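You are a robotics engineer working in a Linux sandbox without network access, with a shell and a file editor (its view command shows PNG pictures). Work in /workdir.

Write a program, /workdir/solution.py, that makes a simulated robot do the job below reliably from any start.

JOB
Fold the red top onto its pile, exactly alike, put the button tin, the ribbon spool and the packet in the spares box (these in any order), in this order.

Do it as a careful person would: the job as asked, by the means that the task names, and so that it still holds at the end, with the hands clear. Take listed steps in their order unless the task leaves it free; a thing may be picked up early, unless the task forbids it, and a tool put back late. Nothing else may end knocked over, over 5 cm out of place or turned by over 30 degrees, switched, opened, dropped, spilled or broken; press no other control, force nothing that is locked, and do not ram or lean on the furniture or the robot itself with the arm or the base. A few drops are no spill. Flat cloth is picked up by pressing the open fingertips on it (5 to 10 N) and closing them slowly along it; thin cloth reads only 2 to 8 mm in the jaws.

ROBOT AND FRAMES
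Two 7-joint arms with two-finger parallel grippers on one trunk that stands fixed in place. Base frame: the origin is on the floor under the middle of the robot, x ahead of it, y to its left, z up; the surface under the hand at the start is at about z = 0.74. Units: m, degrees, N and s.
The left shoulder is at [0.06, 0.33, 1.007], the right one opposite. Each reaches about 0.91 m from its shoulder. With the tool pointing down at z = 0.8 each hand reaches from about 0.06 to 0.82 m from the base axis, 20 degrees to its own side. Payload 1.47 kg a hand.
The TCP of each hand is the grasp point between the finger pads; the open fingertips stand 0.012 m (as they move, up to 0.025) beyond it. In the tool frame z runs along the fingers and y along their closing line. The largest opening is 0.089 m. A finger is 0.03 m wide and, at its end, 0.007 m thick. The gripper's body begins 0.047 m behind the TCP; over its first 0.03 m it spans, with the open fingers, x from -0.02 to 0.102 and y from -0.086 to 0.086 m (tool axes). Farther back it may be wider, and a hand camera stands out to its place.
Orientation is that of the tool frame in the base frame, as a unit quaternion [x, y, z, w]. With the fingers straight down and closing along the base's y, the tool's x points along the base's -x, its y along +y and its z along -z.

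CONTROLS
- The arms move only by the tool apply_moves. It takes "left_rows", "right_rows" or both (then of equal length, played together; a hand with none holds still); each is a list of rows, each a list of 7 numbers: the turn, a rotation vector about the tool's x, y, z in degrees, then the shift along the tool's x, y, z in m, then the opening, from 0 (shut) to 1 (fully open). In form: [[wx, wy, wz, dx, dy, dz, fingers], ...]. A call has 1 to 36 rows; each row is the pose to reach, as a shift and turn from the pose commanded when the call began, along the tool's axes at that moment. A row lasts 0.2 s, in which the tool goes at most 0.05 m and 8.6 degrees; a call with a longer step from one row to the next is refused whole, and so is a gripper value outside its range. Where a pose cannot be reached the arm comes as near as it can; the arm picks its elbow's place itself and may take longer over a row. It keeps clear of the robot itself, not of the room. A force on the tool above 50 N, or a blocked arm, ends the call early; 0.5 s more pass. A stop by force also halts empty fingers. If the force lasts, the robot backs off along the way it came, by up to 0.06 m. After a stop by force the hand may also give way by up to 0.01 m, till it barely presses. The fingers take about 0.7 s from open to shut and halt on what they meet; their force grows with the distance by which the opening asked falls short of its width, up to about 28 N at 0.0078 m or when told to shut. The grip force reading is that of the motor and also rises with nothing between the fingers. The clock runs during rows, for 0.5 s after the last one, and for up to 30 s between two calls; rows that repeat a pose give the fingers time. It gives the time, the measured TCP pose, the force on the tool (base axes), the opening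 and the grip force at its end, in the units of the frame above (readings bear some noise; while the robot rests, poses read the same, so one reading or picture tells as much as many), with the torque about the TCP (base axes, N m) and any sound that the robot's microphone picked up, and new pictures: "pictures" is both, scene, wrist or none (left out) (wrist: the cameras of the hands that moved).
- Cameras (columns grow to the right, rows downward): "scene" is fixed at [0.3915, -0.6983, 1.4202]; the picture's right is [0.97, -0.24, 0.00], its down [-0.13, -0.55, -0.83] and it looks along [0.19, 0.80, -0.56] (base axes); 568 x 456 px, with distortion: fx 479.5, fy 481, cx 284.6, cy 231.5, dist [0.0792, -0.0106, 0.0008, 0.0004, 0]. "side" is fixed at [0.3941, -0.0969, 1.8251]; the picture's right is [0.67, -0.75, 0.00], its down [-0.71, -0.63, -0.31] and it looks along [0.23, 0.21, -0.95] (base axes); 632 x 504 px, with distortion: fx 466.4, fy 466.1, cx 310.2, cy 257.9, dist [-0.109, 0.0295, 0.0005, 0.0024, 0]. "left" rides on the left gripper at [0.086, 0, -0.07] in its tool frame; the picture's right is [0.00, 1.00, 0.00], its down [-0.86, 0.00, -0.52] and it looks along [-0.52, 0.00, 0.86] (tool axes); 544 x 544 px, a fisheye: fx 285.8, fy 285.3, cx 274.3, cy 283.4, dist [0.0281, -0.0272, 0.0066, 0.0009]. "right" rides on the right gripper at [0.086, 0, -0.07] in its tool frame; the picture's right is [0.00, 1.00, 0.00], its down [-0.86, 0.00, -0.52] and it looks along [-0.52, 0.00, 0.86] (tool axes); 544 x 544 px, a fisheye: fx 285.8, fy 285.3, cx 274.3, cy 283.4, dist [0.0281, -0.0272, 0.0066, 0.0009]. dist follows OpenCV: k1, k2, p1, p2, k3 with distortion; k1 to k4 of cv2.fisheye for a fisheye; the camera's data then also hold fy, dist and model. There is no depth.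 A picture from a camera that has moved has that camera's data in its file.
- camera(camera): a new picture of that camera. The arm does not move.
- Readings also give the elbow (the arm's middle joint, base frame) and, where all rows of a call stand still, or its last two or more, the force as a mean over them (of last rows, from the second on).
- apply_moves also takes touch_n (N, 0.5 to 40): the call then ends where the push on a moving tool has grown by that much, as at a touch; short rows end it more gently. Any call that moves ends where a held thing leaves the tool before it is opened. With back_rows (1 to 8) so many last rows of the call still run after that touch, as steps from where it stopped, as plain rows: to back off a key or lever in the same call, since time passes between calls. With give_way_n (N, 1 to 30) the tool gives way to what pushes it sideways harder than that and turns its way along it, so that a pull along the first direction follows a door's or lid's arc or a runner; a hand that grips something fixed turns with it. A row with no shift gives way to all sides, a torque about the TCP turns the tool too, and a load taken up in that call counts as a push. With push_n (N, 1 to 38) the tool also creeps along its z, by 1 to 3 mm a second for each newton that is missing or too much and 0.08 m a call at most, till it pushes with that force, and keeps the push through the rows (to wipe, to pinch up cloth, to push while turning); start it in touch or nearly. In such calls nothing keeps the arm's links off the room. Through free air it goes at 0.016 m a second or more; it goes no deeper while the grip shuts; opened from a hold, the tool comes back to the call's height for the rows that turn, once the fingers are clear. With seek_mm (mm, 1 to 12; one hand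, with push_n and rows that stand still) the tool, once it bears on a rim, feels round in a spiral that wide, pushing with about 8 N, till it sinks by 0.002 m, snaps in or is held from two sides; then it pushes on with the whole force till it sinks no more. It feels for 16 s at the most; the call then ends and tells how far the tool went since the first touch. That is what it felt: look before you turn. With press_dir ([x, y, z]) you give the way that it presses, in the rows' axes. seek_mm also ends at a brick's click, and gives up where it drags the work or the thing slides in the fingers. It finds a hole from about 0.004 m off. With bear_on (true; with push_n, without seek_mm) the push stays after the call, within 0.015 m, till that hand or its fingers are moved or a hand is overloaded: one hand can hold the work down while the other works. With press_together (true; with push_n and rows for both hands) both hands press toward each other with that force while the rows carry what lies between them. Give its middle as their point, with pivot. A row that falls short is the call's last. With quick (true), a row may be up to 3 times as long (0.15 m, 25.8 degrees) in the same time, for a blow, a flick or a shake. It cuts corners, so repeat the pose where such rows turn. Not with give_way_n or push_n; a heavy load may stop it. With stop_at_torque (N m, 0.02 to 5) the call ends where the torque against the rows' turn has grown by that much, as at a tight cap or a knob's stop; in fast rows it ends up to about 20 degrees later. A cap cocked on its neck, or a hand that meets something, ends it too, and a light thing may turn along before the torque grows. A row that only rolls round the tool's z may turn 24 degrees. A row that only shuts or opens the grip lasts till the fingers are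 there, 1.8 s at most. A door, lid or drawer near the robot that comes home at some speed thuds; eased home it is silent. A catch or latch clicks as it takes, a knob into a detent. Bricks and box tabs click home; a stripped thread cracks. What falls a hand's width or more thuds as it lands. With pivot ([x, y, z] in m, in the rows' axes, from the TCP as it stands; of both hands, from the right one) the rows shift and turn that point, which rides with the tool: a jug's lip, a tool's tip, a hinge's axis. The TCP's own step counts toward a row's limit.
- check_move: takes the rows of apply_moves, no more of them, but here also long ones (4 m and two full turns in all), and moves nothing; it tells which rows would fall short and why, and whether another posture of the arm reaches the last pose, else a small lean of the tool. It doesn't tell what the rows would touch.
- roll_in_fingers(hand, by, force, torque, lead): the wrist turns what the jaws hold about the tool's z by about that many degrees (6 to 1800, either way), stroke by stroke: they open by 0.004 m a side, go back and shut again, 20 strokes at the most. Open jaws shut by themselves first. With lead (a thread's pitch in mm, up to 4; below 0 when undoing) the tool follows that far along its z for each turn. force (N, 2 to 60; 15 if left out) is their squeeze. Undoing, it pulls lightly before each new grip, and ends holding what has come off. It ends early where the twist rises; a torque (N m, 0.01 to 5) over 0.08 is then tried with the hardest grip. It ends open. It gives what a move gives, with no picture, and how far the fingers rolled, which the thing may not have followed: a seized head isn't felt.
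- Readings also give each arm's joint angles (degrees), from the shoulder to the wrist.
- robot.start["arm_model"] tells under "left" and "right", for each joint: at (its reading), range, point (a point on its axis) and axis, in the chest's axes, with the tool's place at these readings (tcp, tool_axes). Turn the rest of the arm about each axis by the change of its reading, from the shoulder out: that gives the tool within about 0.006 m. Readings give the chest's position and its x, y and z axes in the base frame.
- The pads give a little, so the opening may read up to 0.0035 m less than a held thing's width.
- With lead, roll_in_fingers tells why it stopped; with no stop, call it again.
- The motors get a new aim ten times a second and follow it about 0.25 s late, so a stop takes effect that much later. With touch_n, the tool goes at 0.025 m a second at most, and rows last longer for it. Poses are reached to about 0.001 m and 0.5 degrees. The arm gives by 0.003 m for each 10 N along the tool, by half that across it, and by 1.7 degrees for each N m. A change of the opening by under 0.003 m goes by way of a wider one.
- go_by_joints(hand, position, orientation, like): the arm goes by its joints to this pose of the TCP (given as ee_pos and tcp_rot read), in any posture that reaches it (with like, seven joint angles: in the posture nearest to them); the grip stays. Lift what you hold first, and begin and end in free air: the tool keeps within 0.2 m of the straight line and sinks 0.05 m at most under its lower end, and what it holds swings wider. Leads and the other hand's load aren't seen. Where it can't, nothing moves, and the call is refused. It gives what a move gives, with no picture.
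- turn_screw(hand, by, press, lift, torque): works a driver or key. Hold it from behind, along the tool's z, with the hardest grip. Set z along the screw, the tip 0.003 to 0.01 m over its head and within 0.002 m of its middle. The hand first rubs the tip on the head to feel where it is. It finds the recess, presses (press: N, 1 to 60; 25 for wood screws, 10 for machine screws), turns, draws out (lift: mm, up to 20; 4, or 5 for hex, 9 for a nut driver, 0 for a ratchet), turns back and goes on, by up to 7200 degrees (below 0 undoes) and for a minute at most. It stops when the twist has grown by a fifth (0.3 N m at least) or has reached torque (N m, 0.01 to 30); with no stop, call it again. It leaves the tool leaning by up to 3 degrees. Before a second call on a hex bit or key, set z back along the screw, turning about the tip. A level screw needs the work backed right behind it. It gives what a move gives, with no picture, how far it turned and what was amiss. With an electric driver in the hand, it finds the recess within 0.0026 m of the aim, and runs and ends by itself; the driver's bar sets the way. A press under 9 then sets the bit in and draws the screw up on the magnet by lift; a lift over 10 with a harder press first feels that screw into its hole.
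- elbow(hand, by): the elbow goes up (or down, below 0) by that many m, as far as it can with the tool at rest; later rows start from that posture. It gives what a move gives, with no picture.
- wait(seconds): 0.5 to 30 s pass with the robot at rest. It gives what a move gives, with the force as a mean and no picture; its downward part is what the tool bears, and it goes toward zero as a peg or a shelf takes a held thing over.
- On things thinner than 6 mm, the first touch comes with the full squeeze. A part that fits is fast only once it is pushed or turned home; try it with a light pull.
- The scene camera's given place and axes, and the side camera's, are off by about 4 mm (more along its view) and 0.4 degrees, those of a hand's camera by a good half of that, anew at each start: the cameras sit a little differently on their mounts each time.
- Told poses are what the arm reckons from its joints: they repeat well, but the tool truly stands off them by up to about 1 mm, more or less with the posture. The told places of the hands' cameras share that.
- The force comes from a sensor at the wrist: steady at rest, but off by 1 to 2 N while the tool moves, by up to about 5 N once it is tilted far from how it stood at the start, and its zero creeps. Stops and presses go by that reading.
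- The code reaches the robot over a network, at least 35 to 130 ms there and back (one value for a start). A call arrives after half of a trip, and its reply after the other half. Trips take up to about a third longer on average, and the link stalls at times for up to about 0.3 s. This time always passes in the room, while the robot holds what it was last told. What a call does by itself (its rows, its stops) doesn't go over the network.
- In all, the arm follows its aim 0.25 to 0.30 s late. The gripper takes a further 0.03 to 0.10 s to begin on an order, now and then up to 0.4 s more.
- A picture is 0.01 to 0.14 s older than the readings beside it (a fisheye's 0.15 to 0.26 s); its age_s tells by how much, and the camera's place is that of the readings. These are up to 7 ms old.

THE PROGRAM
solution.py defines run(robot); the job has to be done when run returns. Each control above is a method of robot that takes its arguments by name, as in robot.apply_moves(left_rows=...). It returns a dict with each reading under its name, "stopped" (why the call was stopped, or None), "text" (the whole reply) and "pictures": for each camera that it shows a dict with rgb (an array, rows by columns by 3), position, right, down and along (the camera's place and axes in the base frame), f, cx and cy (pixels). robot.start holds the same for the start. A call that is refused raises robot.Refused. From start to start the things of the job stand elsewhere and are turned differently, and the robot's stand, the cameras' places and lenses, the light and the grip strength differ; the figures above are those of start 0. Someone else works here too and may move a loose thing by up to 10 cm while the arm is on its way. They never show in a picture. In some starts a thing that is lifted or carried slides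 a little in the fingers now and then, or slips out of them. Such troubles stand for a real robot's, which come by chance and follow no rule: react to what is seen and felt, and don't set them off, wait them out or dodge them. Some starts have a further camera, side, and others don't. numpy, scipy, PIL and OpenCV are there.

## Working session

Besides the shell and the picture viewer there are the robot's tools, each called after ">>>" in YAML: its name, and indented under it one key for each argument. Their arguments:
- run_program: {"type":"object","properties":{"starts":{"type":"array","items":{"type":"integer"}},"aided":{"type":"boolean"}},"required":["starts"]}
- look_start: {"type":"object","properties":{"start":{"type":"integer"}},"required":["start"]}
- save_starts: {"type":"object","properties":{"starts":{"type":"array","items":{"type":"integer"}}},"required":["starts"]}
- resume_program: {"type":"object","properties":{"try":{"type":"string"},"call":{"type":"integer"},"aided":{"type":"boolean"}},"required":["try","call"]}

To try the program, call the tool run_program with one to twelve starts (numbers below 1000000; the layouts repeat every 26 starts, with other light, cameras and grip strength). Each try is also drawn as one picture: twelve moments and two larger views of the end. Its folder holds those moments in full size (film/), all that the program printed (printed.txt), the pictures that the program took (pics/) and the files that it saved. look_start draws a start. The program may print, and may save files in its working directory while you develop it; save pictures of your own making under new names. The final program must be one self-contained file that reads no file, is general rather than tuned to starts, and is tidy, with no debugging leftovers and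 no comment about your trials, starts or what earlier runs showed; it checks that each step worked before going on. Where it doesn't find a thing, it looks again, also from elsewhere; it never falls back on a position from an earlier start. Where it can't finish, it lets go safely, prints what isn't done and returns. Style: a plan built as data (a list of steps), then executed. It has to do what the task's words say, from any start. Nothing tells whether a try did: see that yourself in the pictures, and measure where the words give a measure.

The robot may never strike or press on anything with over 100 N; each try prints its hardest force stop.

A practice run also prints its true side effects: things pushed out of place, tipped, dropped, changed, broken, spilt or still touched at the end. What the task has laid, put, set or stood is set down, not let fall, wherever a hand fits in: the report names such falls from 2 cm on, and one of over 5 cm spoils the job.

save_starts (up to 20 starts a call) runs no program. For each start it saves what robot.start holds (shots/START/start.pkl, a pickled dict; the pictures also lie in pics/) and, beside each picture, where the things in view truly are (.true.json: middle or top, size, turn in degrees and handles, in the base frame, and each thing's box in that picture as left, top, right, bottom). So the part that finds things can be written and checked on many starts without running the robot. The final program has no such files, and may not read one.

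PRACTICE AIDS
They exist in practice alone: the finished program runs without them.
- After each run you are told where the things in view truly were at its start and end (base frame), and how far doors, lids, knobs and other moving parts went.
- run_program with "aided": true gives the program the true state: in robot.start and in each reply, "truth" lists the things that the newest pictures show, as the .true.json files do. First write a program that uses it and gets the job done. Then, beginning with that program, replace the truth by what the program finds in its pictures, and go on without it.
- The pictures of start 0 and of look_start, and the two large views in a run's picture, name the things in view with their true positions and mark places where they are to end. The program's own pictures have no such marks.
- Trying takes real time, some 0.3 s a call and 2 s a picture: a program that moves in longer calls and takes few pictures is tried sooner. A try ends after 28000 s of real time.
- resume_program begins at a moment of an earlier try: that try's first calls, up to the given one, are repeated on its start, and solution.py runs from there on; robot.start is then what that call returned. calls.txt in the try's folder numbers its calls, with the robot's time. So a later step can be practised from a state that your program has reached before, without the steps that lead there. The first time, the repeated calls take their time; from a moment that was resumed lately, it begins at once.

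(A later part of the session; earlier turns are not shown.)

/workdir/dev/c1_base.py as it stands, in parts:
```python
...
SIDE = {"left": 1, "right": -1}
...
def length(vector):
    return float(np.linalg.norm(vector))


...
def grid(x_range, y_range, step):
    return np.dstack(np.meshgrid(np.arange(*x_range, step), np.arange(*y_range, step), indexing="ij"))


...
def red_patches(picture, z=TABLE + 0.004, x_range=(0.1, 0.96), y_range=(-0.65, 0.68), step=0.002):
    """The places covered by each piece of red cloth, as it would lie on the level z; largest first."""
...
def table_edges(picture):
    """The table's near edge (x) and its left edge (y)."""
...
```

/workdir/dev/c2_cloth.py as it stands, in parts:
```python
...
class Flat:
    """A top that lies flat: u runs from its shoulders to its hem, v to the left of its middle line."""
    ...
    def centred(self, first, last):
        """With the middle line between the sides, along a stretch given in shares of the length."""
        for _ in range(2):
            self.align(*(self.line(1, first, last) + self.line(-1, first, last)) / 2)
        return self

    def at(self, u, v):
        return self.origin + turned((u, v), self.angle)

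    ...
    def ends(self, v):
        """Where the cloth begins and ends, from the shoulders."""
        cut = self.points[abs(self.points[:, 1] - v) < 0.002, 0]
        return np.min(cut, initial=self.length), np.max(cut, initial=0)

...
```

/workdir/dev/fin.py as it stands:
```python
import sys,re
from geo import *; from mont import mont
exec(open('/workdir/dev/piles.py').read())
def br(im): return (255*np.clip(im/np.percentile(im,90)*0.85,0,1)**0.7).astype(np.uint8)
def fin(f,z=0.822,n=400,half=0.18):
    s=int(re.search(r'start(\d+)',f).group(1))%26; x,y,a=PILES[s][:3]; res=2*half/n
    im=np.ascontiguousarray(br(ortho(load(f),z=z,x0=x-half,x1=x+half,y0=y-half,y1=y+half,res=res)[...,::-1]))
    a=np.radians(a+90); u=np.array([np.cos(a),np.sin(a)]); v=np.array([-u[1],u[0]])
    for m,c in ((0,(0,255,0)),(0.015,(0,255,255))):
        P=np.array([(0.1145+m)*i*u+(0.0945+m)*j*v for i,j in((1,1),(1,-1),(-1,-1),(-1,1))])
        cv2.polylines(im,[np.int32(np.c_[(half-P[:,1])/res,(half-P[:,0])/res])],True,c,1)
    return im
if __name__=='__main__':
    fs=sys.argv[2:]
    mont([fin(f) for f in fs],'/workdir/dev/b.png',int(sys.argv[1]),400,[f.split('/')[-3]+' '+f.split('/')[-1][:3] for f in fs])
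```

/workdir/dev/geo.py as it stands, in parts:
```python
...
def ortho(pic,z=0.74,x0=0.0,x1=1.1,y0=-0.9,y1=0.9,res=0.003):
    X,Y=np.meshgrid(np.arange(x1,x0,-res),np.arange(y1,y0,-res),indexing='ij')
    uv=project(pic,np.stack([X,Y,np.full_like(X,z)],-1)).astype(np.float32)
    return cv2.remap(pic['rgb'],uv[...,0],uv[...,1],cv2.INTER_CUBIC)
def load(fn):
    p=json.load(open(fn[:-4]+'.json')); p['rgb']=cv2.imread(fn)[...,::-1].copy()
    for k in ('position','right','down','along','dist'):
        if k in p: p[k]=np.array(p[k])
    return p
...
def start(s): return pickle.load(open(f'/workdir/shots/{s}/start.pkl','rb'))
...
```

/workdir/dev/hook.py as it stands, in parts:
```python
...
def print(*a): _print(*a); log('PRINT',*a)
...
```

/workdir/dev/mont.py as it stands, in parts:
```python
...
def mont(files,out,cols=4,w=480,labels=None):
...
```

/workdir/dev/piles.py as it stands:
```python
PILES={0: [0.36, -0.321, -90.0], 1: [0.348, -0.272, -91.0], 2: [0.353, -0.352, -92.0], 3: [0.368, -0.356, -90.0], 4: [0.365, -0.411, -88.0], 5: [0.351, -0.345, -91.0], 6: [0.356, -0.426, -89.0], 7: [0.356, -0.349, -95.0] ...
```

>>> run_program:
  starts: [167,219,245,223,249,200,201,202,204,206,216,209]

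```text
start 167: the program ran to its end; ended at 442 s after 209 calls; force stops 0; side effects: none; picture: runs/040_start167/film.png
truly, at the start (base frame, m): red top middle [0.49, 0.163, 0.772], its own corners (two of the hem, then the upper outer ends) [[0.486, 0.084, 0.741], [0.486, 0.157, 0.741], [0.594, 0.201, 0.741], [0.407, 0.117, 0.741]], the middle of its top edge [0.522, 0.244, 0.745], 20% lying open; button tin middle [0.698, -0.075, 0.757], turned -163.0 degrees; spares box top [0.74, -0.319, 0.753], turned -85.0 degrees; ribbon spool middle [0.752, -0.17, 0.761], turned 153.0 degrees; packet middle [0.625, -0.097, 0.757], turned 168.0 degrees
truly, at the end (base frame, m): red top middle [0.457, -0.311, 0.824], its own corners (two of the hem, then the upper outer ends) [[0.549, -0.304, 0.825], [0.561, -0.337, 0.821], [0.457, -0.302, 0.836], [0.503, -0.349, 0.822]], the middle of its top edge [0.565, -0.319, 0.817], 27% lying open; button tin middle [0.705, -0.299, 0.763], turned -177.0 degrees; spares box top [0.741, -0.318, 0.753], turned -85.0 degrees; ribbon spool middle [0.774, -0.291, 0.765], turned 146.0 degrees; packet middle [0.74, -0.346, 0.763], turned -174.0 degrees; folded red top middle [0.468, -0.305, 0.801], turned -89.0 degrees; folded red top middle [0.475, -0.298, 0.78], turned -88.0 degrees; folded red top middle [0.468, -0.306, 0.759], turned -90.0 degrees; order board middle [0.467, -0.304, 0.744], turned -89.0 degrees; spares box middle [0.741, -0.318, 0.766], turned -85.0 degrees
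put the packet in the spares box: the fingers didn't get the packet
All done.

start 219: the program ran to its end; ended at 418 s after 201 calls; force stops 0; side effects: none; picture: runs/040_start219/film.png
truly, at the start (base frame, m): red top middle [0.49, 0.163, 0.772], its own corners (two of the hem, then the upper outer ends) [[0.486, 0.084, 0.741], [0.486, 0.157, 0.741], [0.594, 0.201, 0.741], [0.407, 0.117, 0.741]], the middle of its top edge [0.522, 0.244, 0.745], 20% lying open; button tin middle [0.698, -0.075, 0.757], turned -163.0 degrees; spares box top [0.74, -0.319, 0.753], turned -85.0 degrees; ribbon spool middle [0.752, -0.17, 0.761], turned 153.0 degrees; packet middle [0.625, -0.097, 0.757], turned 168.0 degrees; folded red top middle [0.468, -0.305, 0.801], turned -89.0 degrees; folded red top middle [0.476, -0.298, 0.78], turned -88.0 degrees; folded red top middle [0.468, -0.306, 0.759], turned -90.0 degrees; order board middle [0.467, -0.304, 0.744], turned -89.0 degrees; spares board middle [0.732, -0.239, 0.744], turned -85.0 degrees; spares box middle [0.74, -0.319, 0.766], turned -85.0 degrees
truly, at the end (base frame, m): red top middle [0.447, -0.301, 0.826], its own corners (two of the hem, then the upper outer ends) [[0.512, -0.279, 0.813], [0.529, -0.333, 0.822], [0.465, -0.271, 0.837], [0.503, -0.326, 0.821]], the middle of its top edge [0.569, -0.283, 0.813], 27% lying open; button tin middle [0.709, -0.297, 0.763], turned -179.0 degrees; spares box top [0.74, -0.319, 0.753], turned -85.0 degrees; ribbon spool middle [0.778, -0.29, 0.765], turned 143.0 degrees; packet middle [0.742, -0.344, 0.763], turned -174.0 degrees; folded red top middle [0.468, -0.305, 0.801], turned -89.0 degrees; folded red top middle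 [0.476, -0.298, 0.78], turned -88.0 degrees; folded red top middle [0.468, -0.306, 0.759], turned -90.0 degrees; order board middle [0.467, -0.304, 0.744], turned -89.0 degrees; spares box middle [0.74, -0.319, 0.766], turned -85.0 degrees
All done.

start 245: the program ran to its end; ended at 402 s after 198 calls; force stops 0; side effects: none; picture: runs/040_start245/film.png
truly, at the start (base frame, m): red top middle [0.49, 0.163, 0.772], its own corners (two of the hem, then the upper outer ends) [[0.486, 0.084, 0.741], [0.486, 0.157, 0.741], [0.594, 0.201, 0.741], [0.407, 0.117, 0.741]], the middle of its top edge [0.522, 0.244, 0.745], 20% lying open; button tin middle [0.698, -0.075, 0.757], turned -163.0 degrees; spares box top [0.74, -0.319, 0.753], turned -85.0 degrees; ribbon spool middle [0.752, -0.17, 0.761], turned 153.0 degrees; packet middle [0.625, -0.097, 0.757], turned 168.0 degrees; folded red top middle [0.468, -0.305, 0.801], turned -89.0 degrees; folded red top middle [0.476, -0.298, 0.78], turned -88.0 degrees; folded red top middle [0.468, -0.306, 0.759], turned -90.0 degrees; order board middle [0.467, -0.304, 0.744], turned -89.0 degrees
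truly, at the end (base frame, m): red top middle [0.452, -0.304, 0.824], its own corners (two of the hem, then the upper outer ends) [[0.548, -0.258, 0.813], [0.558, -0.323, 0.818], [0.449, -0.282, 0.831], [0.485, -0.349, 0.821]], the middle of its top edge [0.567, -0.315, 0.817], 27% lying open; button tin middle [0.707, -0.292, 0.763], turned -179.0 degrees; spares box top [0.741, -0.314, 0.753], turned -85.0 degrees; ribbon spool middle [0.778, -0.283, 0.765], turned 146.0 degrees; packet middle [0.742, -0.338, 0.763], turned -174.0 degrees; folded red top middle [0.468, -0.305, 0.801], turned -89.0 degrees; folded red top middle [0.476, -0.298, 0.78], turned -88.0 degrees; folded red top middle [0.468, -0.306, 0.759], turned -90.0 degrees; order board middle [0.467, -0.304, 0.744], turned -89.0 degrees; spares box middle [0.741, -0.314, 0.766], turned -85.0 degrees
All done.

start 223: the program ran to its end; ended at 152 s after 90 calls; force stops 4, the hardest at 50 N; side effects: none; picture: runs/040_start223/film.png
truly, at the start (base frame, m): red top middle [0.424, -0.046, 0.772], its own corners (two of the hem, then the upper outer ends) [[0.436, -0.124, 0.741], [0.421, -0.053, 0.741], [0.518, 0.012, 0.741], [0.353, -0.107, 0.741]], the middle of its top edge [0.439, 0.039, 0.745], 21% lying open; button tin middle [0.762, -0.271, 0.755], turned 85.0 degrees; spares box top [0.66, -0.44, 0.753], turned -90.0 degrees; ribbon spool middle [0.731, -0.153, 0.752], turned 163.0 degrees; packet middle [0.612, -0.211, 0.759], turned 99.0 degrees; folded red top middle [0.407, -0.38, 0.801], turned -96.0 degrees; folded red top middle [0.413, -0.379, 0.78], turned -95.0 degrees; folded red top middle [0.407, -0.387, 0.759], turned -97.0 degrees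; order board middle [0.407, -0.379, 0.744], turned -96.0 degrees; spares board middle [0.66, -0.36, 0.744], turned -90.0 degrees; spares box middle [0.66, -0.44, 0.766], turned -90.0 degrees
truly, at the end (base frame, m): red top middle [0.449, 0.12, 0.748], its own corners (two of the hem, then the upper outer ends) [[0.266, 0.268, 0.742], [0.238, -0.021, 0.748], [0.532, -0.087, 0.755], [0.561, 0.332, 0.749]], the middle of its top edge [0.487, 0.128, 0.742], 72% lying open; button tin middle [0.762, -0.271, 0.755], turned 85.0 degrees; spares box top [0.66, -0.44, 0.753], turned -90.0 degrees; ribbon spool middle [0.731, -0.153, 0.752], turned 163.0 degrees; packet middle [0.612, -0.211, 0.759], turned 99.0 degrees; folded red top middle [0.407, -0.38, 0.801], turned -96.0 degrees; folded red top middle [0.413, -0.379, 0.78], turned -95.0 degrees; folded red top middle [0.407, -0.387, 0.759], turned -97.0 degrees; order board middle [0.407, -0.379, 0.744], turned -96.0 degrees; spares box middle [0.66, -0.44, 0.766], turned -90.0 degrees; spares board middle [0.66, -0.36, 0.744], turned -90.0 degrees
turn it face down: stopped in row 6 (left hand): the force on the tool passed its limit at 50 N (the readings are from after the stop); the commanded pose is now the measured one
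turn it face down: stopped in row 8 (left hand): the force on the tool passed its limit at 50 N (the readings are from after the stop); the commanded pose is now the measured one
turn it face down: stopped in row 6 (left hand): the force on the tool passed its limit at 50 N (the readings are from after the stop); the commanded pose is now the measured one
turn it face down: stopped in row 6 (left hand): the force on the tool passed its limit at 50 N (the readings are from after the stop); the commanded pose is now the measured one
Not done: turn it face down; draw it near; smooth it; fold in the right side; bring in the right corner; slide the top to the middle; fold in the left side; bring in the left corner; fold the top in half; lay it on its pile; pat it flat; put the ribbon spool in the spares box; put the button tin in the spares box; put the packet in the spares box

start 249: the program ran to its end; ended at 362 s after 187 calls; force stops 0; side effects: none; picture: runs/040_start249/film.png
truly, at the start (base frame, m): red top middle [0.424, -0.046, 0.772], its own corners (two of the hem, then the upper outer ends) [[0.436, -0.124, 0.741], [0.421, -0.053, 0.741], [0.518, 0.012, 0.741], [0.353, -0.107, 0.741]], the middle of its top edge [0.439, 0.039, 0.745], 21% lying open; button tin middle [0.762, -0.271, 0.755], turned 85.0 degrees; spares box top [0.66, -0.44, 0.753], turned -90.0 degrees; ribbon spool middle [0.731, -0.153, 0.752], turned 163.0 degrees; packet middle [0.612, -0.211, 0.759], turned 99.0 degrees; folded red top middle [0.407, -0.38, 0.801], turned -96.0 degrees; folded red top middle [0.413, -0.379, 0.78], turned -95.0 degrees; folded red top middle [0.407, -0.387, 0.759], turned -97.0 degrees; order board middle [0.407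, -0.379, 0.744], turned -96.0 degrees
truly, at the end (base frame, m): red top middle [0.402, -0.379, 0.823], its own corners (two of the hem, then the upper outer ends) [[0.497, -0.363, 0.822], [0.502, -0.441, 0.817], [0.415, -0.355, 0.829], [0.422, -0.415, 0.821]], the middle of its top edge [0.516, -0.388, 0.813], 28% lying open; button tin middle [0.627, -0.417, 0.763], turned 80.0 degrees; spares box top [0.66, -0.44, 0.753], turned -90.0 degrees; ribbon spool middle [0.692, -0.417, 0.765], turned 149.0 degrees; packet middle [0.66, -0.468, 0.763], turned 0.0 degrees; folded red top middle [0.407, -0.38, 0.801], turned -96.0 degrees; folded red top middle [0.413, -0.379, 0.78], turned -95.0 degrees; folded red top middle [0.407, -0.387, 0.759], turned -97.0 degrees; order board middle [0.407, -0.379, 0.744], turned -96.0 degrees; spares box middle [0.66, -0.44, 0.766], turned -90.0 degrees; spares board middle [0.66, -0.36, 0.744], turned -90.0 degrees
All done.

start 200: the program ran to its end; ended at 426 s after 213 calls; force stops 0; side effects: none; picture: runs/040_start200/film.png
truly, at the start (base frame, m): red top middle [0.473, 0.103, 0.772], its own corners (two of the hem, then the upper outer ends) [[0.476, 0.024, 0.741], [0.469, 0.096, 0.741], [0.572, 0.15, 0.741], [0.395, 0.05, 0.741]], the middle of its top edge [0.497, 0.186, 0.745], 20% lying open; button tin middle [0.757, -0.121, 0.75], turned 23.0 degrees; spares box top [0.594, -0.269, 0.753], turned 4.0 degrees; ribbon spool middle [0.489, -0.015, 0.752], turned -10.0 degrees; packet middle [0.656, -0.035, 0.75], turned -3.0 degrees; folded red top middle [0.354, -0.312, 0.801], turned -89.0 degrees; folded red top middle [0.362, -0.305, 0.78], turned -88.0 degrees;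 folded red top middle [0.354, -0.313, 0.759], turned -91.0 degrees
truly, at the end (base frame, m): red top middle [0.345, -0.309, 0.824], its own corners (two of the hem, then the upper outer ends) [[0.426, -0.282, 0.815], [0.447, -0.352, 0.815], [0.351, -0.29, 0.827], [0.383, -0.329, 0.819]], the middle of its top edge [0.458, -0.307, 0.813], 27% lying open; button tin middle [0.558, -0.245, 0.763], turned 10.0 degrees; spares box top [0.594, -0.269, 0.753], turned 4.0 degrees; ribbon spool middle [0.63, -0.242, 0.765], turned -76.0 degrees; packet middle [0.593, -0.294, 0.763], turned 3.0 degrees; folded red top middle [0.354, -0.312, 0.801], turned -89.0 degrees; folded red top middle [0.362, -0.305, 0.78], turned -88.0 degrees; folded red top middle [0.354, -0.313, 0.759], turned -91.0 degrees; order board middle [0.353, -0.311, 0.744], turned -89.0 degrees; spares box middle [0.594, -0.269, 0.766], turned 4.0 degrees; spares board middle [0.61, -0.257, 0.744], turned -95.0 degrees
All done.

start 201: the program ran to its end; ended at 385 s after 196 calls; force stops 0; side effects: none; picture: runs/040_start201/film.png
truly, at the start (base frame, m): red top middle [0.398, 0.151, 0.772], its own corners (two of the hem, then the upper outer ends) [[0.375, 0.075, 0.741], [0.392, 0.146, 0.741], [0.508, 0.164, 0.741], [0.307, 0.126, 0.741]], the middle of its top edge [0.448, 0.222, 0.745], 20% lying open; button tin middle [0.665, -0.097, 0.759], turned -19.0 degrees; spares box top [0.612, -0.332, 0.753], turned -91.0 degrees; ribbon spool middle [0.763, -0.2, 0.752], turned -177.0 degrees; packet middle [0.648, -0.211, 0.759], turned -152.0 degrees; folded red top middle [0.366, -0.332, 0.801], turned -87.0 degrees; folded red top middle [0.373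, -0.324, 0.78], turned -86.0 degrees; folded red top middle [0.368, -0.333, 0.759], turned -89.0 degrees; order board middle [0.365, -0.331, 0.744], turned -88.0 degrees
truly, at the end (base frame, m): red top middle [0.358, -0.335, 0.823], its own corners (two of the hem, then the upper outer ends) [[0.474, -0.276, 0.821], [0.475, -0.356, 0.82], [0.343, -0.31, 0.832], [0.376, -0.355, 0.826]], the middle of its top edge [0.463, -0.335, 0.826], 28% lying open; button tin middle [0.583, -0.305, 0.763], turned -39.0 degrees; spares box top [0.612, -0.331, 0.753], turned -90.0 degrees; ribbon spool middle [0.644, -0.305, 0.765], turned -179.0 degrees; packet middle [0.613, -0.355, 0.763], turned 180.0 degrees; folded red top middle [0.365, -0.332, 0.801], turned -87.0 degrees; folded red top middle [0.373, -0.324, 0.78], turned -86.0 degrees; folded red top middle [0.368, -0.333, 0.759], turned -89.0 degrees; order board middle [0.365, -0.331, 0.744], turned -88.0 degrees; spares box middle [0.612, -0.331, 0.766], turned -90.0 degrees; spares board middle [0.613, -0.252, 0.744], turned -91.0 degrees
put the ribbon spool in the spares box: the fingers didn't get the ribbon spool
All done.

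start 202: the program ran to its end; ended at 407 s after 199 calls; force stops 0; side effects: none; picture: runs/040_start202/film.png
truly, at the start (base frame, m): red top middle [0.452, 0.167, 0.772], its own corners (two of the hem, then the upper outer ends) [[0.452, 0.087, 0.741], [0.448, 0.16, 0.741], [0.553, 0.21, 0.741], [0.372, 0.116, 0.741]], the middle of its top edge [0.479, 0.249, 0.745], 20% lying open; button tin middle [0.702, -0.037, 0.758], turned -130.0 degrees; spares box top [0.632, -0.281, 0.753], turned -93.0 degrees; ribbon spool middle [0.649, -0.165, 0.761], turned -120.0 degrees; packet middle [0.576, -0.018, 0.756], turned 119.0 degrees; folded red top middle [0.361, -0.304, 0.801], turned -90.0 degrees; folded red top middle [0.369, -0.298, 0.78], turned -89.0 degrees; folded red top middle [0.361, -0.307, 0.759], turned -92.0 degrees; order board middle [0.361, -0.303, 0.744], turned -90.0 degrees; spares board middle [0.636, -0.201, 0.744], turned -93.0 degrees
truly, at the end (base frame, m): red top middle [0.348, -0.301, 0.824], its own corners (two of the hem, then the upper outer ends) [[0.451, -0.293, 0.822], [0.445, -0.338, 0.829], [0.339, -0.28, 0.835], [0.383, -0.355, 0.822]], the middle of its top edge [0.458, -0.283, 0.818], 26% lying open; button tin middle [0.602, -0.256, 0.763], turned -153.0 degrees; spares box top [0.632, -0.281, 0.753], turned -93.0 degrees; ribbon spool middle [0.668, -0.261, 0.765], turned 152.0 degrees; packet middle [0.628, -0.309, 0.763], turned 177.0 degrees; folded red top middle [0.361, -0.304, 0.801], turned -90.0 degrees; folded red top middle [0.369, -0.298, 0.78], turned -89.0 degrees; folded red top middle [0.361, -0.307, 0.759], turned -92.0 degrees; order board middle [0.361,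 -0.303, 0.744], turned -90.0 degrees; spares box middle [0.632, -0.281, 0.766], turned -93.0 degrees; spares board middle [0.636, -0.201, 0.744], turned -93.0 degrees
make room for folding: stopped in row 9 (right hand): the held thing left the tool; the commanded pose is now the measured one
All done.

start 204: the program ran to its end; ended at 426 s after 208 calls; force stops 0; side effects: none; picture: runs/040_start204/film.png
truly, at the start (base frame, m): red top middle [0.387, 0.24, 0.772], its own corners (two of the hem, then the upper outer ends) [[0.373, 0.162, 0.741], [0.381, 0.234, 0.741], [0.494, 0.265, 0.741], [0.299, 0.204, 0.741]], the middle of its top edge [0.428, 0.316, 0.745], 20% lying open; button tin middle [0.592, 0.121, 0.75], turned 98.0 degrees; spares box top [0.609, -0.255, 0.753], turned -90.0 degrees; ribbon spool middle [0.739, -0.068, 0.752], turned 170.0 degrees; packet middle [0.5, -0.038, 0.755], turned -174.0 degrees; folded red top middle [0.353, -0.245, 0.801], turned -92.0 degrees; spares box middle [0.609, -0.255, 0.766], turned -90.0 degrees
truly, at the end (base frame, m): red top middle [0.344, -0.249, 0.823], its own corners (two of the hem, then the upper outer ends) [[0.439, -0.215, 0.813], [0.447, -0.279, 0.815], [0.353, -0.218, 0.831], [0.369, -0.278, 0.825]], the middle of its top edge [0.458, -0.246, 0.813], 27% lying open; button tin middle [0.577, -0.226, 0.763], turned 86.0 degrees; spares box top [0.61, -0.253, 0.753], turned -90.0 degrees; ribbon spool middle [0.642, -0.227, 0.765], turned 127.0 degrees; packet middle [0.612, -0.278, 0.763], turned -180.0 degrees; folded red top middle [0.353, -0.245, 0.801], turned -92.0 degrees; folded red top middle [0.359, -0.241, 0.78], turned -91.0 degrees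; folded red top middle [0.353, -0.249, 0.759], turned -93.0 degrees; order board middle [0.353, -0.244, 0.744], turned -92.0 degrees; spares box middle [0.61, -0.253, 0.766], turned -90.0 degrees; spares board middle [0.61, -0.175, 0.744], turned -90.0 degrees
All done.

start 206: the program ran to its end; ended at 408 s after 201 calls; force stops 0; side effects: none; picture: runs/040_start206/film.png
truly, at the start (base frame, m): red top middle [0.377, 0.241, 0.772], its own corners (two of the hem, then the upper outer ends) [[0.348, 0.167, 0.741], [0.371, 0.236, 0.741], [0.487, 0.244, 0.741], [0.284, 0.223, 0.741]], the middle of its top edge [0.432, 0.307, 0.745], 20% lying open; button tin middle [0.742, -0.161, 0.75], turned 94.0 degrees; spares box top [0.61, -0.24, 0.753], turned -90.0 degrees; ribbon spool middle [0.632, -0.018, 0.761], turned 4.0 degrees; packet middle [0.526, -0.009, 0.759], turned 35.0 degrees; folded red top middle [0.357, -0.23, 0.801], turned -93.0 degrees
truly, at the end (base frame, m): red top middle [0.346, -0.232, 0.824], its own corners (two of the hem, then the upper outer ends) [[0.436, -0.189, 0.814], [0.443, -0.295, 0.821], [0.359, -0.219, 0.825], [0.384, -0.283, 0.82]], the middle of its top edge [0.461, -0.229, 0.813], 28% lying open; button tin middle [0.578, -0.214, 0.763], turned 80.0 degrees; spares box top [0.61, -0.24, 0.753], turned -90.0 degrees; ribbon spool middle [0.643, -0.215, 0.765], turned -5.0 degrees; packet middle [0.612, -0.266, 0.763], turned 0.0 degrees; folded red top middle [0.357, -0.23, 0.801], turned -93.0 degrees; folded red top middle [0.363, -0.226, 0.78], turned -92.0 degrees; folded red top middle [0.357, -0.234, 0.759], turned -94.0 degrees; order board middle [0.357, -0.229, 0.744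], turned -93.0 degrees; spares box middle [0.61, -0.24, 0.766], turned -90.0 degrees; spares board middle [0.61, -0.16, 0.744], turned -90.0 degrees
All done.

start 216: the program ran to its end; ended at 447 s after 226 calls; force stops 0; side effects: none; picture: runs/040_start216/film.png
truly, at the start (base frame, m): red top middle [0.408, 0.176, 0.772], its own corners (two of the hem, then the upper outer ends) [[0.421, 0.098, 0.741], [0.405, 0.169, 0.741], [0.501, 0.235, 0.741], [0.338, 0.113, 0.741]], the middle of its top edge [0.422, 0.262, 0.745], 20% lying open; button tin middle [0.746, -0.072, 0.75], turned 136.0 degrees; spares box top [0.61, -0.24, 0.753], turned -90.0 degrees; ribbon spool middle [0.602, 0.017, 0.757], turned -97.0 degrees; packet middle [0.739, 0.139, 0.75], turned -41.0 degrees; folded red top middle [0.36, -0.203, 0.801], turned -89.0 degrees; folded red top middle [0.368, -0.197, 0.78], turned -88.0 degrees; folded red top middle [0.36, -0.205, 0.759], turned -91.0 degrees; order board middle [0.36, -0.202, 0.744], turned -89.0 degrees; spares board middle [0.61, -0.16, 0.744], turned -90.0 degrees; spares box middle [0.61, -0.24, 0.766], turned -90.0 degrees
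truly, at the end (base frame, m): red top middle [0.336, -0.198, 0.824], its own corners (two of the hem, then the upper outer ends) [[0.436, -0.189, 0.818], [0.454, -0.217, 0.816], [0.349, -0.181, 0.828], [0.367, -0.225, 0.821]], the middle of its top edge [0.44, -0.186, 0.824], 26% lying open; button tin middle [0.576, -0.215, 0.763], turned 123.0 degrees; spares box top [0.61, -0.24, 0.753], turned -90.0 degrees; ribbon spool middle [0.645, -0.214, 0.765], turned -117.0 degrees; packet middle [0.609, -0.264, 0.763], turned 0.0 degrees; folded red top middle [0.36, -0.203, 0.801], turned -89.0 degrees; folded red top middle [0.368, -0.197, 0.78], turned -88.0 degrees; folded red top middle [0.36, -0.205, 0.759], turned -91.0 degrees; order board middle [0.36, -0.202, 0.744], turned -89.0 degrees; spares box middle [0.61, -0.24, 0.766], turned -90.0 degrees; spares board middle [0.61, -0.16, 0.744], turned -90.0 degrees
put the button tin in the spares box: the fingers didn't get the button tin
All done.

start 209: the program ran to its end; ended at 428 s after 213 calls; force stops 0; side effects: none; picture: runs/040_start209/film.png
truly, at the start (base frame, m): red top middle [0.404, 0.18, 0.772], its own corners (two of the hem, then the upper outer ends) [[0.387, 0.103, 0.741], [0.398, 0.175, 0.741], [0.512, 0.201, 0.741], [0.315, 0.148, 0.741]], the middle of its top edge [0.448, 0.255, 0.745], 21% lying open; button tin middle [0.625, -0.229, 0.759], turned -22.0 degrees; spares box top [0.612, -0.341, 0.753], turned -89.0 degrees; ribbon spool middle [0.624, -0.037, 0.752], turned 122.0 degrees; packet middle [0.543, -0.081, 0.755], turned 97.0 degrees; folded red top middle [0.348, -0.272, 0.801], turned -91.0 degrees; folded red top middle [0.355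, -0.267, 0.78], turned -90.0 degrees; folded red top middle [0.348, -0.275, 0.759], turned -92.0 degrees; order board middle [0.348, -0.271, 0.744], turned -91.0 degrees; spares board middle [0.611, -0.261, 0.744], turned -89.0 degrees; spares box middle [0.612, -0.341, 0.766], turned -89.0 degrees
truly, at the end (base frame, m): red top middle [0.334, -0.269, 0.823], its own corners (two of the hem, then the upper outer ends) [[0.435, -0.261, 0.825], [0.448, -0.299, 0.816], [0.327, -0.231, 0.833], [0.349, -0.294, 0.822]], the middle of its top edge [0.447, -0.269, 0.818], 26% lying open; button tin middle [0.584, -0.319, 0.763], turned 46.0 degrees; spares box top [0.612, -0.341, 0.753], turned -89.0 degrees; ribbon spool middle [0.65, -0.319, 0.765], turned 96.0 degrees; packet middle [0.615, -0.369, 0.763], turned 0.0 degrees; folded red top middle [0.348, -0.272, 0.801], turned -91.0 degrees; folded red top middle [0.355, -0.267, 0.78], turned -90.0 degrees; folded red top middle [0.348, -0.275, 0.759], turned -92.0 degrees; order board middle [0.348, -0.271, 0.744], turned -91.0 degrees; spares box middle [0.612, -0.341, 0.766], turned -89.0 degrees; spares board middle [0.611, -0.261, 0.744], turned -89.0 degrees
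make room for folding: the fingers didn't get the ribbon spool
All done.
```

```bash
cd /workdir/dev; cp ../solution.py old/solution_040.py; mkdir -p old/v40; cp c1_base.py c1b_things.py c2_cloth.py c3_spares.py c4_plan.py old/v40/; W=450 python show.py 040 E; python t_on.py 040 | sed 's/first.*| sq\(.*\)| sq/| sq/'; cut -c1-260 ../runs/040_start223/calls.txt | sed -n 28,70p; ls ../runs/040_start223/pics
```

```text
167 | sq0.91 ext [-110  107 -100   88] sl-1.0 print [14 -1] 0.7 591
200 | sq0.93 ext [-112  111  -93  104] sl-1.6 print [15 10] 2.0 604
201 | sq0.94 ext [-105  107  -96   97] sl1.1 print [ 7 -1] 0.9 567
202 | sq0.93 ext [-109  105  -88   98] sl3.4 print [ 4 28] 0.1 579
204 | sq0.91 ext [-108  123  -96   96] sl2.9 print [18  7] 3.1 633
206 | sq0.91 ext [-115  113 -100   99] sl0.5 print [11 16] -0.7 598
209 | sq0.92 ext [-111  115  -98   99] sl3.9 print [11  7] 5.6 616
216 | sq0.89 ext [-125  103  -88  112] sl4.7 print [-7 18] 4.7 591
219 | sq0.91 ext [-128  114  -85   96] sl1.8 print [11 28] -1.3 658
223 first [(0.037, (0.86)), (0.026, (0.72))] | sq0.92 ext [-110  106  -88   96] sl1.7 print [5 4] -5.7 620
245 | sq0.91 ext [-116  109  -93  101] sl-1.2 print [12  6] 1.5 600
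249 | sq0.93 ext [-109  113  -95   95] sl-1.7 print [16  9] 1.6 565
28 53.2 s go_by_joints
29 56.1 s go_by_joints
30 58.1 s apply_moves
31 58.1 s camera
32 60.0 s go_by_joints
33 63.3 s go_by_joints
34 65.5 s apply_moves
35 67.2 s apply_moves
36 68.1 s apply_moves
37 69.5 s apply_moves
38 70.9 s apply_moves
39 74.3 s go_by_joints
40 76.4 s go_by_joints
41 78.7 s apply_moves
42 78.7 s camera
43 78.8 s camera
44 80.7 s apply_moves
45 80.8 s camera
46 82.6 s go_by_joints
47 85.9 s go_by_joints
48 88.1 s apply_moves
49 90.5 s apply_moves
50 91.5 s apply_moves
51 92.9 s apply_moves
52 94.3 s apply_moves
53 97.6 s go_by_joints
54 99.7 s go_by_joints
55 102.1 s apply_moves
56 102.1 s camera
57 102.3 s camera
58 104.2 s apply_moves
59 104.2 s camera
60 106.1 s go_by_joints
61 109.4 s go_by_joints
62 111.5 s apply_moves
63 113.3 s apply_moves
64 114.2 s apply_moves
65 115.5 s apply_moves
66 116.9 s apply_moves
67 120.5 s go_by_joints
68 122.8 s go_by_joints
69 125.2 s apply_moves
70 125.2 s camera
000_left.json
000_left.png
000_right.json
000_right.png
000_scene.json
000_scene.png
000_side.json
000_side.png
005_right.json
005_right.png
007_right.json
007_right.png
010_right.json
010_right.png
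012_left.json
012_left.png
014_right.json
014_right.png
015_right.json
015_right.png
019_left.json
019_left.png
039_left.json
039_left.png
054_left.json
054_left.png
055_left.json
055_left.png
057_left.json
057_left.png
072_left.json
072_left.png
073_left.json
073_left.png
075_left.json
075_left.png
089_left.json
089_left.png
090_left.json
090_left.png
093_left.json
093_left.png
106_left.json
106_left.png
107_left.json
107_left.png
109_left.json
109_left.png
```

View /workdir/runs/040_start223/film.png

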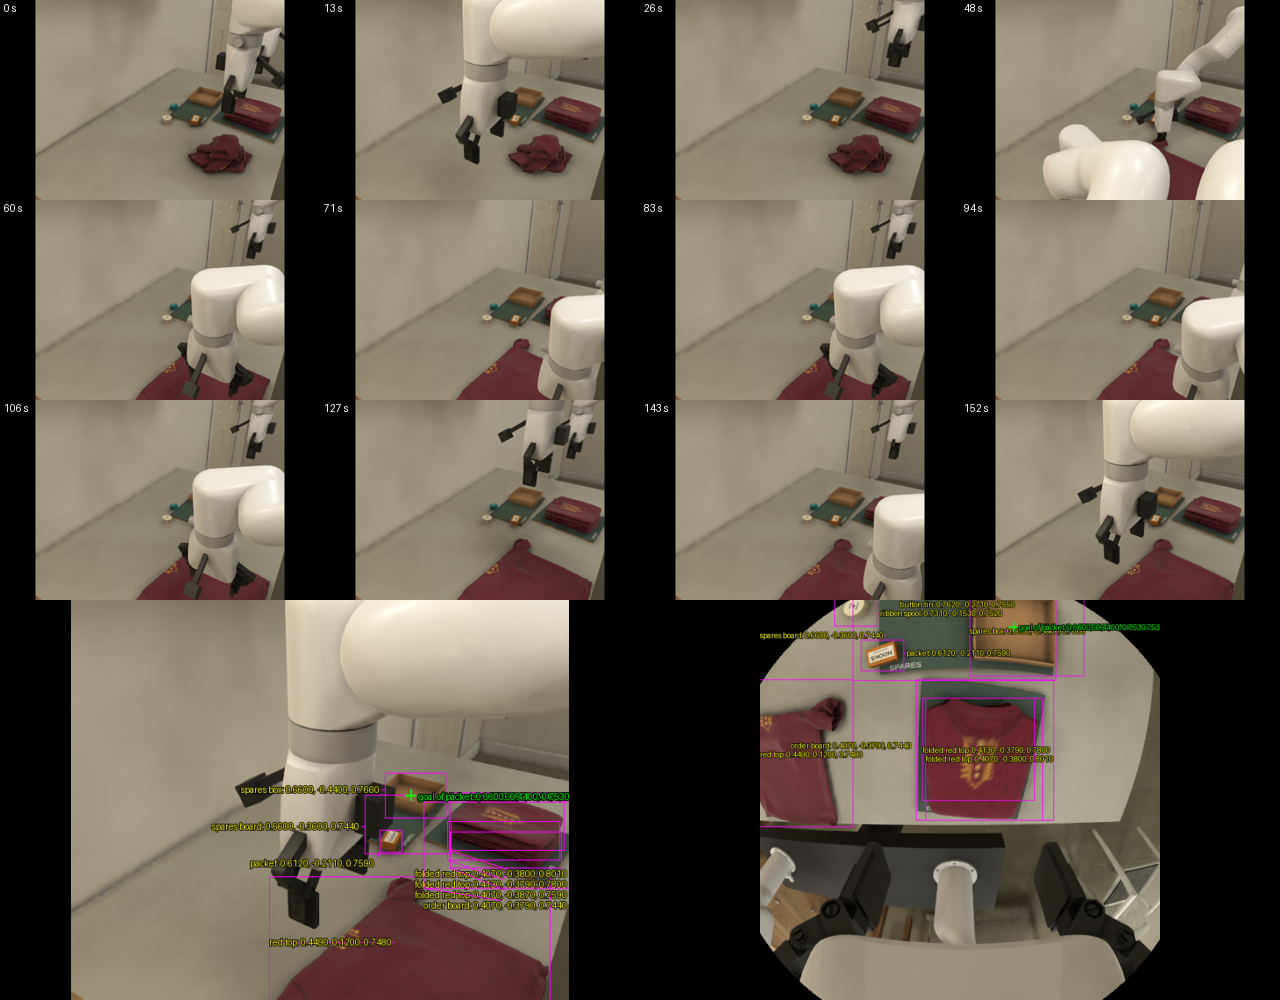

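View /workdir/dev/a.png

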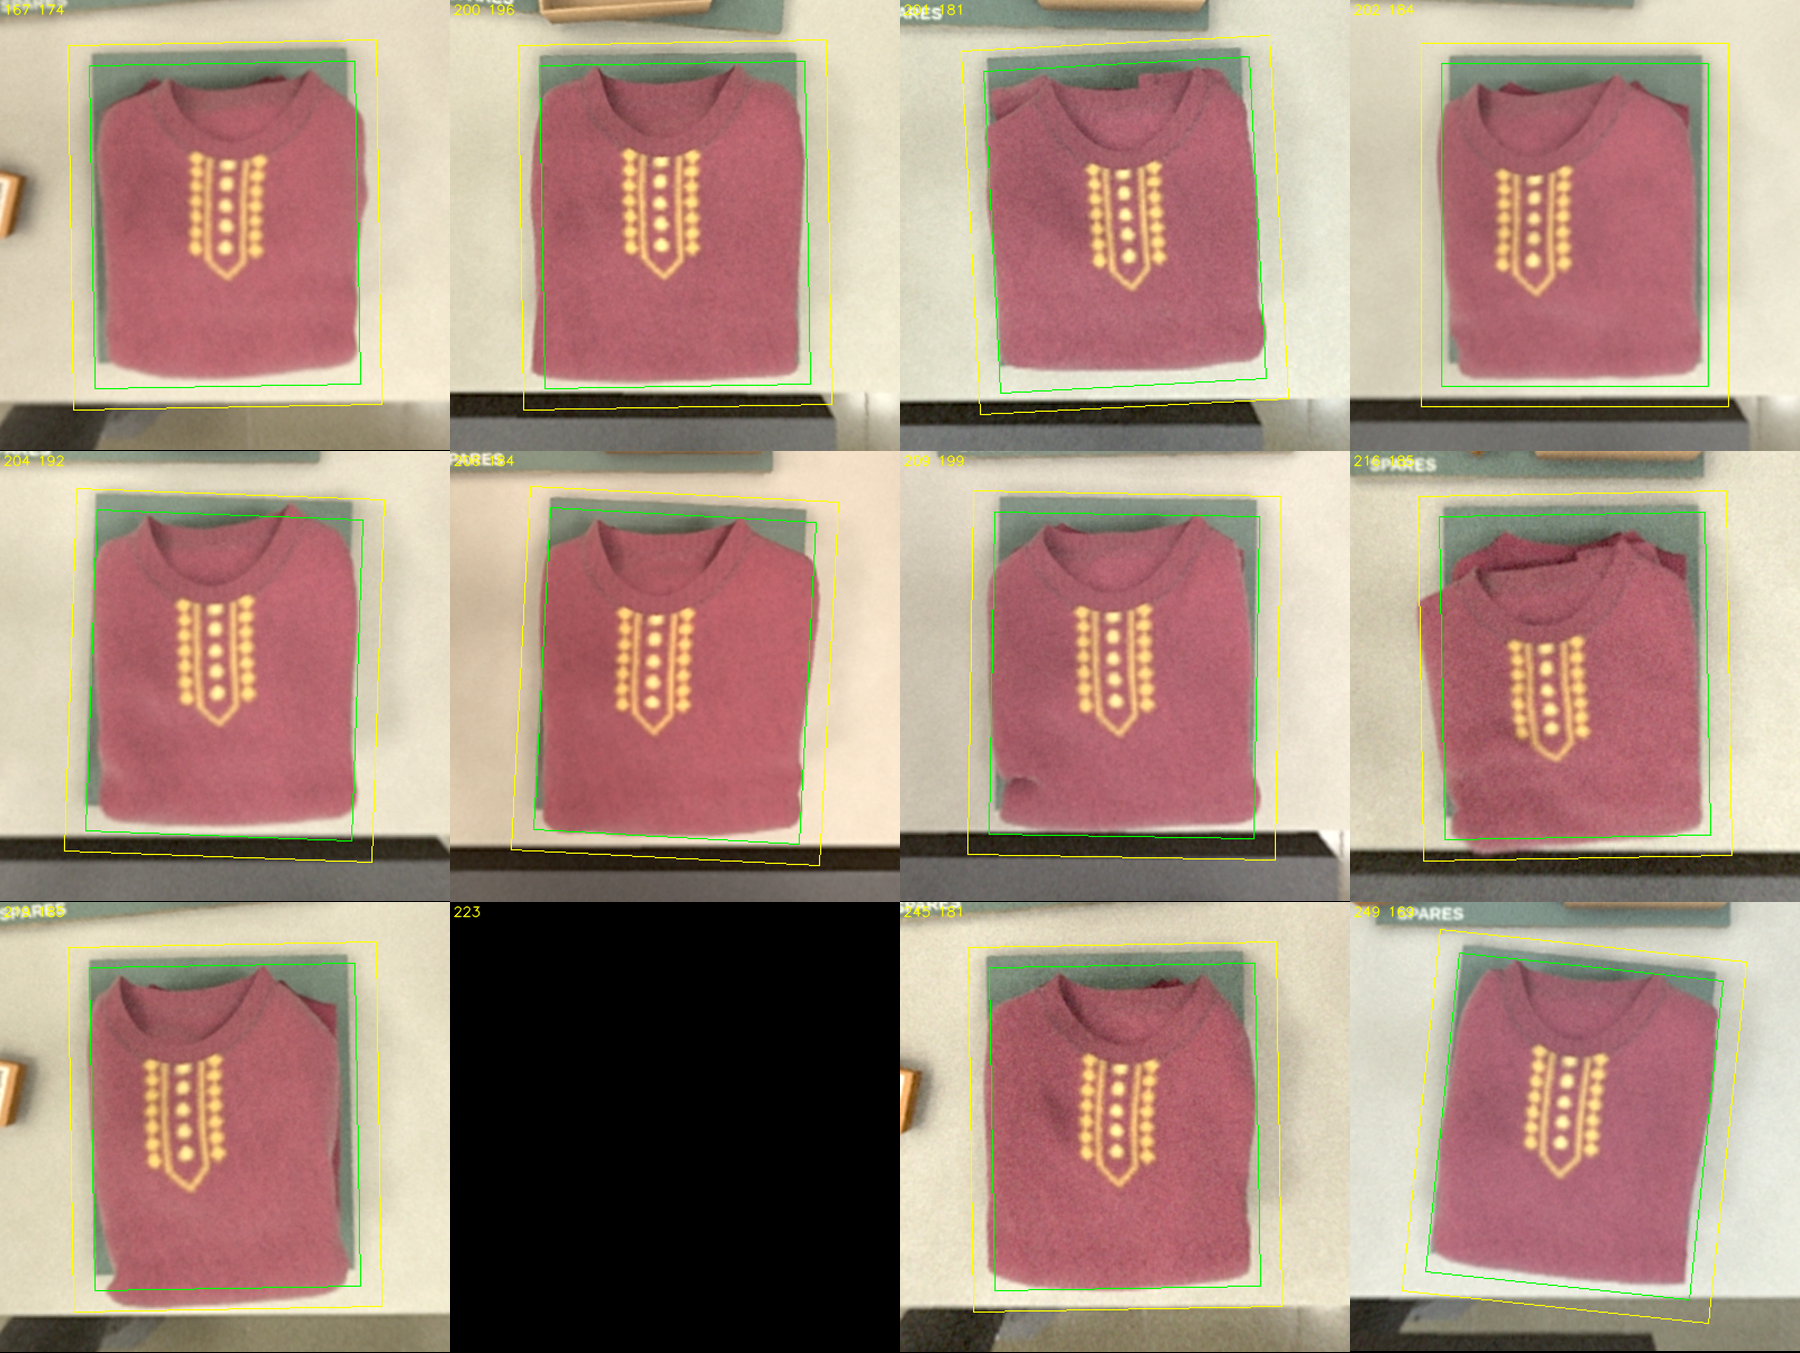

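```bash
cd /workdir/dev; cat > t_hm.py <<'EOF'
import sys,re
from geo import *
from fin import br
from mont import mont
import geo
G={}; exec(''.join(open(f).read() for f in ('c1_base.py','c1b_things.py','c3_spares.py','c2_cloth.py')),G); globals().update({k:v for k,v in G.items() if k not in('project','grid')})
exec(open('piles.py').read())
pos=lambda f:np.array(json.load(open(f[:-3]+'json'))['position'])
A=[];L=[]
for r in sys.argv[1:]:
  for d in sorted(glob.glob(f'/workdir/runs/{r}*')):
    s=int(re.search(r'start(\d+)',d).group(1)); P=PILES[s%26]
    l=[f for f in sorted(glob.glob(d+'/pics/*_left.png'))[1:] if pos(f)[2]>1.21]
    near,left=table_edges(load(l[0]))
    p=load(l[2])
    q=[q for q in red_patches(p) if length(q.mean(0)-P[:2])>0.2][0]
    top=Flat(q,170).centred(0.53,0.87)
    hems={h: top.at(top.ends(-0.125*sd)[1]-0.02,-0.142*sd) for h,sd in SIDE.items()}
    print(d[-12:],s%26,'near %.3f'%near,'len %.3f'%top.length,{h:round(1000*(v[0]-near)) for h,v in hems.items()})
    res=0.001
    im=geo.grid(br(ortho(p,z=0.742,x0=0.1,x1=0.7,y0=-0.15,y1=0.45,res=res)[...,::-1]),0.7,0.45,res)
    for v in hems.values():
        for w in (v,v+0.0445*top.u): cv2.circle(im,(int((0.45-w[1])/res),int((0.7-w[0])/res)),3,(0,255,0),-1)
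    A.append(im);L.append(str(s))
mont(A[:6],'b.png',3,600,L[:6])
EOF
python t_hm.py 040_start223 040_start249 040_start219 040_start20 039 035 033
```

```text
040_start223 15 near 0.238 len 0.310 {'left': 59, 'right': 35}
040_start249 15 near 0.241 len 0.319 {'left': 56, 'right': 44}
040_start219 11 near 0.289 len 0.316 {'left': 146, 'right': 52}
040_start200 18 near 0.190 len 0.312 {'left': 107, 'right': 39}
040_start201 19 near 0.187 len 0.311 {'left': 102, 'right': 41}
040_start202 20 near 0.190 len 0.310 {'left': 140, 'right': 56}
040_start204 22 near 0.190 len 0.307 {'left': 138, 'right': 52}
040_start206 24 near 0.190 len 0.295 {'left': 149, 'right': 69}
040_start209 1 near 0.187 len 0.317 {'left': 96, 'right': 29}
039_start151 21 near 0.190 len 0.293 {'left': 129, 'right': 52}
039_start153 23 near 0.190 len 0.302 {'left': 134, 'right': 50}
039_start155 25 near 0.190 len 0.318 {'left': 103, 'right': 37}
039_start159 3 near 0.187 len 0.320 {'left': 98, 'right': 35}
039_start167 11 near 0.289 len 0.301 {'left': 141, 'right': 62}
039_start169 13 near 0.193 len 0.315 {'left': 143, 'right': 52}
039_start171 15 near 0.241 len 0.319 {'left': 67, 'right': 61}
039_start172 16 near 0.190 len 0.294 {'left': 126, 'right': 42}
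039_start176 20 near 0.190 len 0.314 {'left': 116, 'right': 47}
039_start178 22 near 0.187 len 0.305 {'left': 129, 'right': 49}
039_start180 24 near 0.190 len 0.286 {'left': 159, 'right': 54}
039_start190 8 near 0.184 len 0.320 {'left': 110, 'right': 31}
035_start137 7 near 0.193 len 0.320 {'left': 102, 'right': 47}
035_start139 9 near 0.184 len 0.305 {'left': 112, 'right': 35}
035_start140 10 near 0.187 len 0.316 {'left': 100, 'right': 35}
035_start142 12 near 0.190 len 0.313 {'left': 62, 'right': 53}
035_start143 13 near 0.193 len 0.323 {'left': 123, 'right': 58}
035_start144 14 near 0.187 len 0.342 {'left': 77, 'right': 39}
035_start146 16 near 0.184 len 0.317 {'left': 97, 'right': 31}
035_start147 17 near 0.193 len 0.298 {'left': 104, 'right': 49}
035_start148 18 near 0.187 len 0.345 {'left': 100, 'right': 39}
035_start149 19 near 0.190 len 0.315 {'left': 95, 'right': 34}
035_start150 20 near 0.187 len 0.319 {'left': 110, 'right': 34}
035_start164 8 near 0.187 len 0.320 {'left': 116, 'right': 46}
033_start130 0 near 0.193 len 0.297 {'left': 134, 'right': 56}
033_start131 1 near 0.193 len 0.302 {'left': 128, 'right': 54}
033_start132 2 near 0.190 len 0.303 {'left': 108, 'right': 35}
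033_start133 3 near 0.190 len 0.325 {'left': 93, 'right': 36}
033_start134 4 near 0.190 len 0.315 {'left': 57, 'right': 37}
033_start135 5 near 0.196 len 0.303 {'left': 127, 'right': 51}
033_start136 6 near 0.187 len 0.317 {'left': 54, 'right': 38}
033_start138 8 near 0.193 len 0.315 {'left': 122, 'right': 54}
033_start141 11 near 0.286 len 0.320 {'left': 117, 'right': 50}
033_start145 15 near 0.235 len 0.309 {'left': 64, 'right': 44}
033_start152 22 near 0.187 len 0.302 {'left': 131, 'right': 43}
033_start154 24 near 0.193 len 0.313 {'left': 123, 'right': 41}
```

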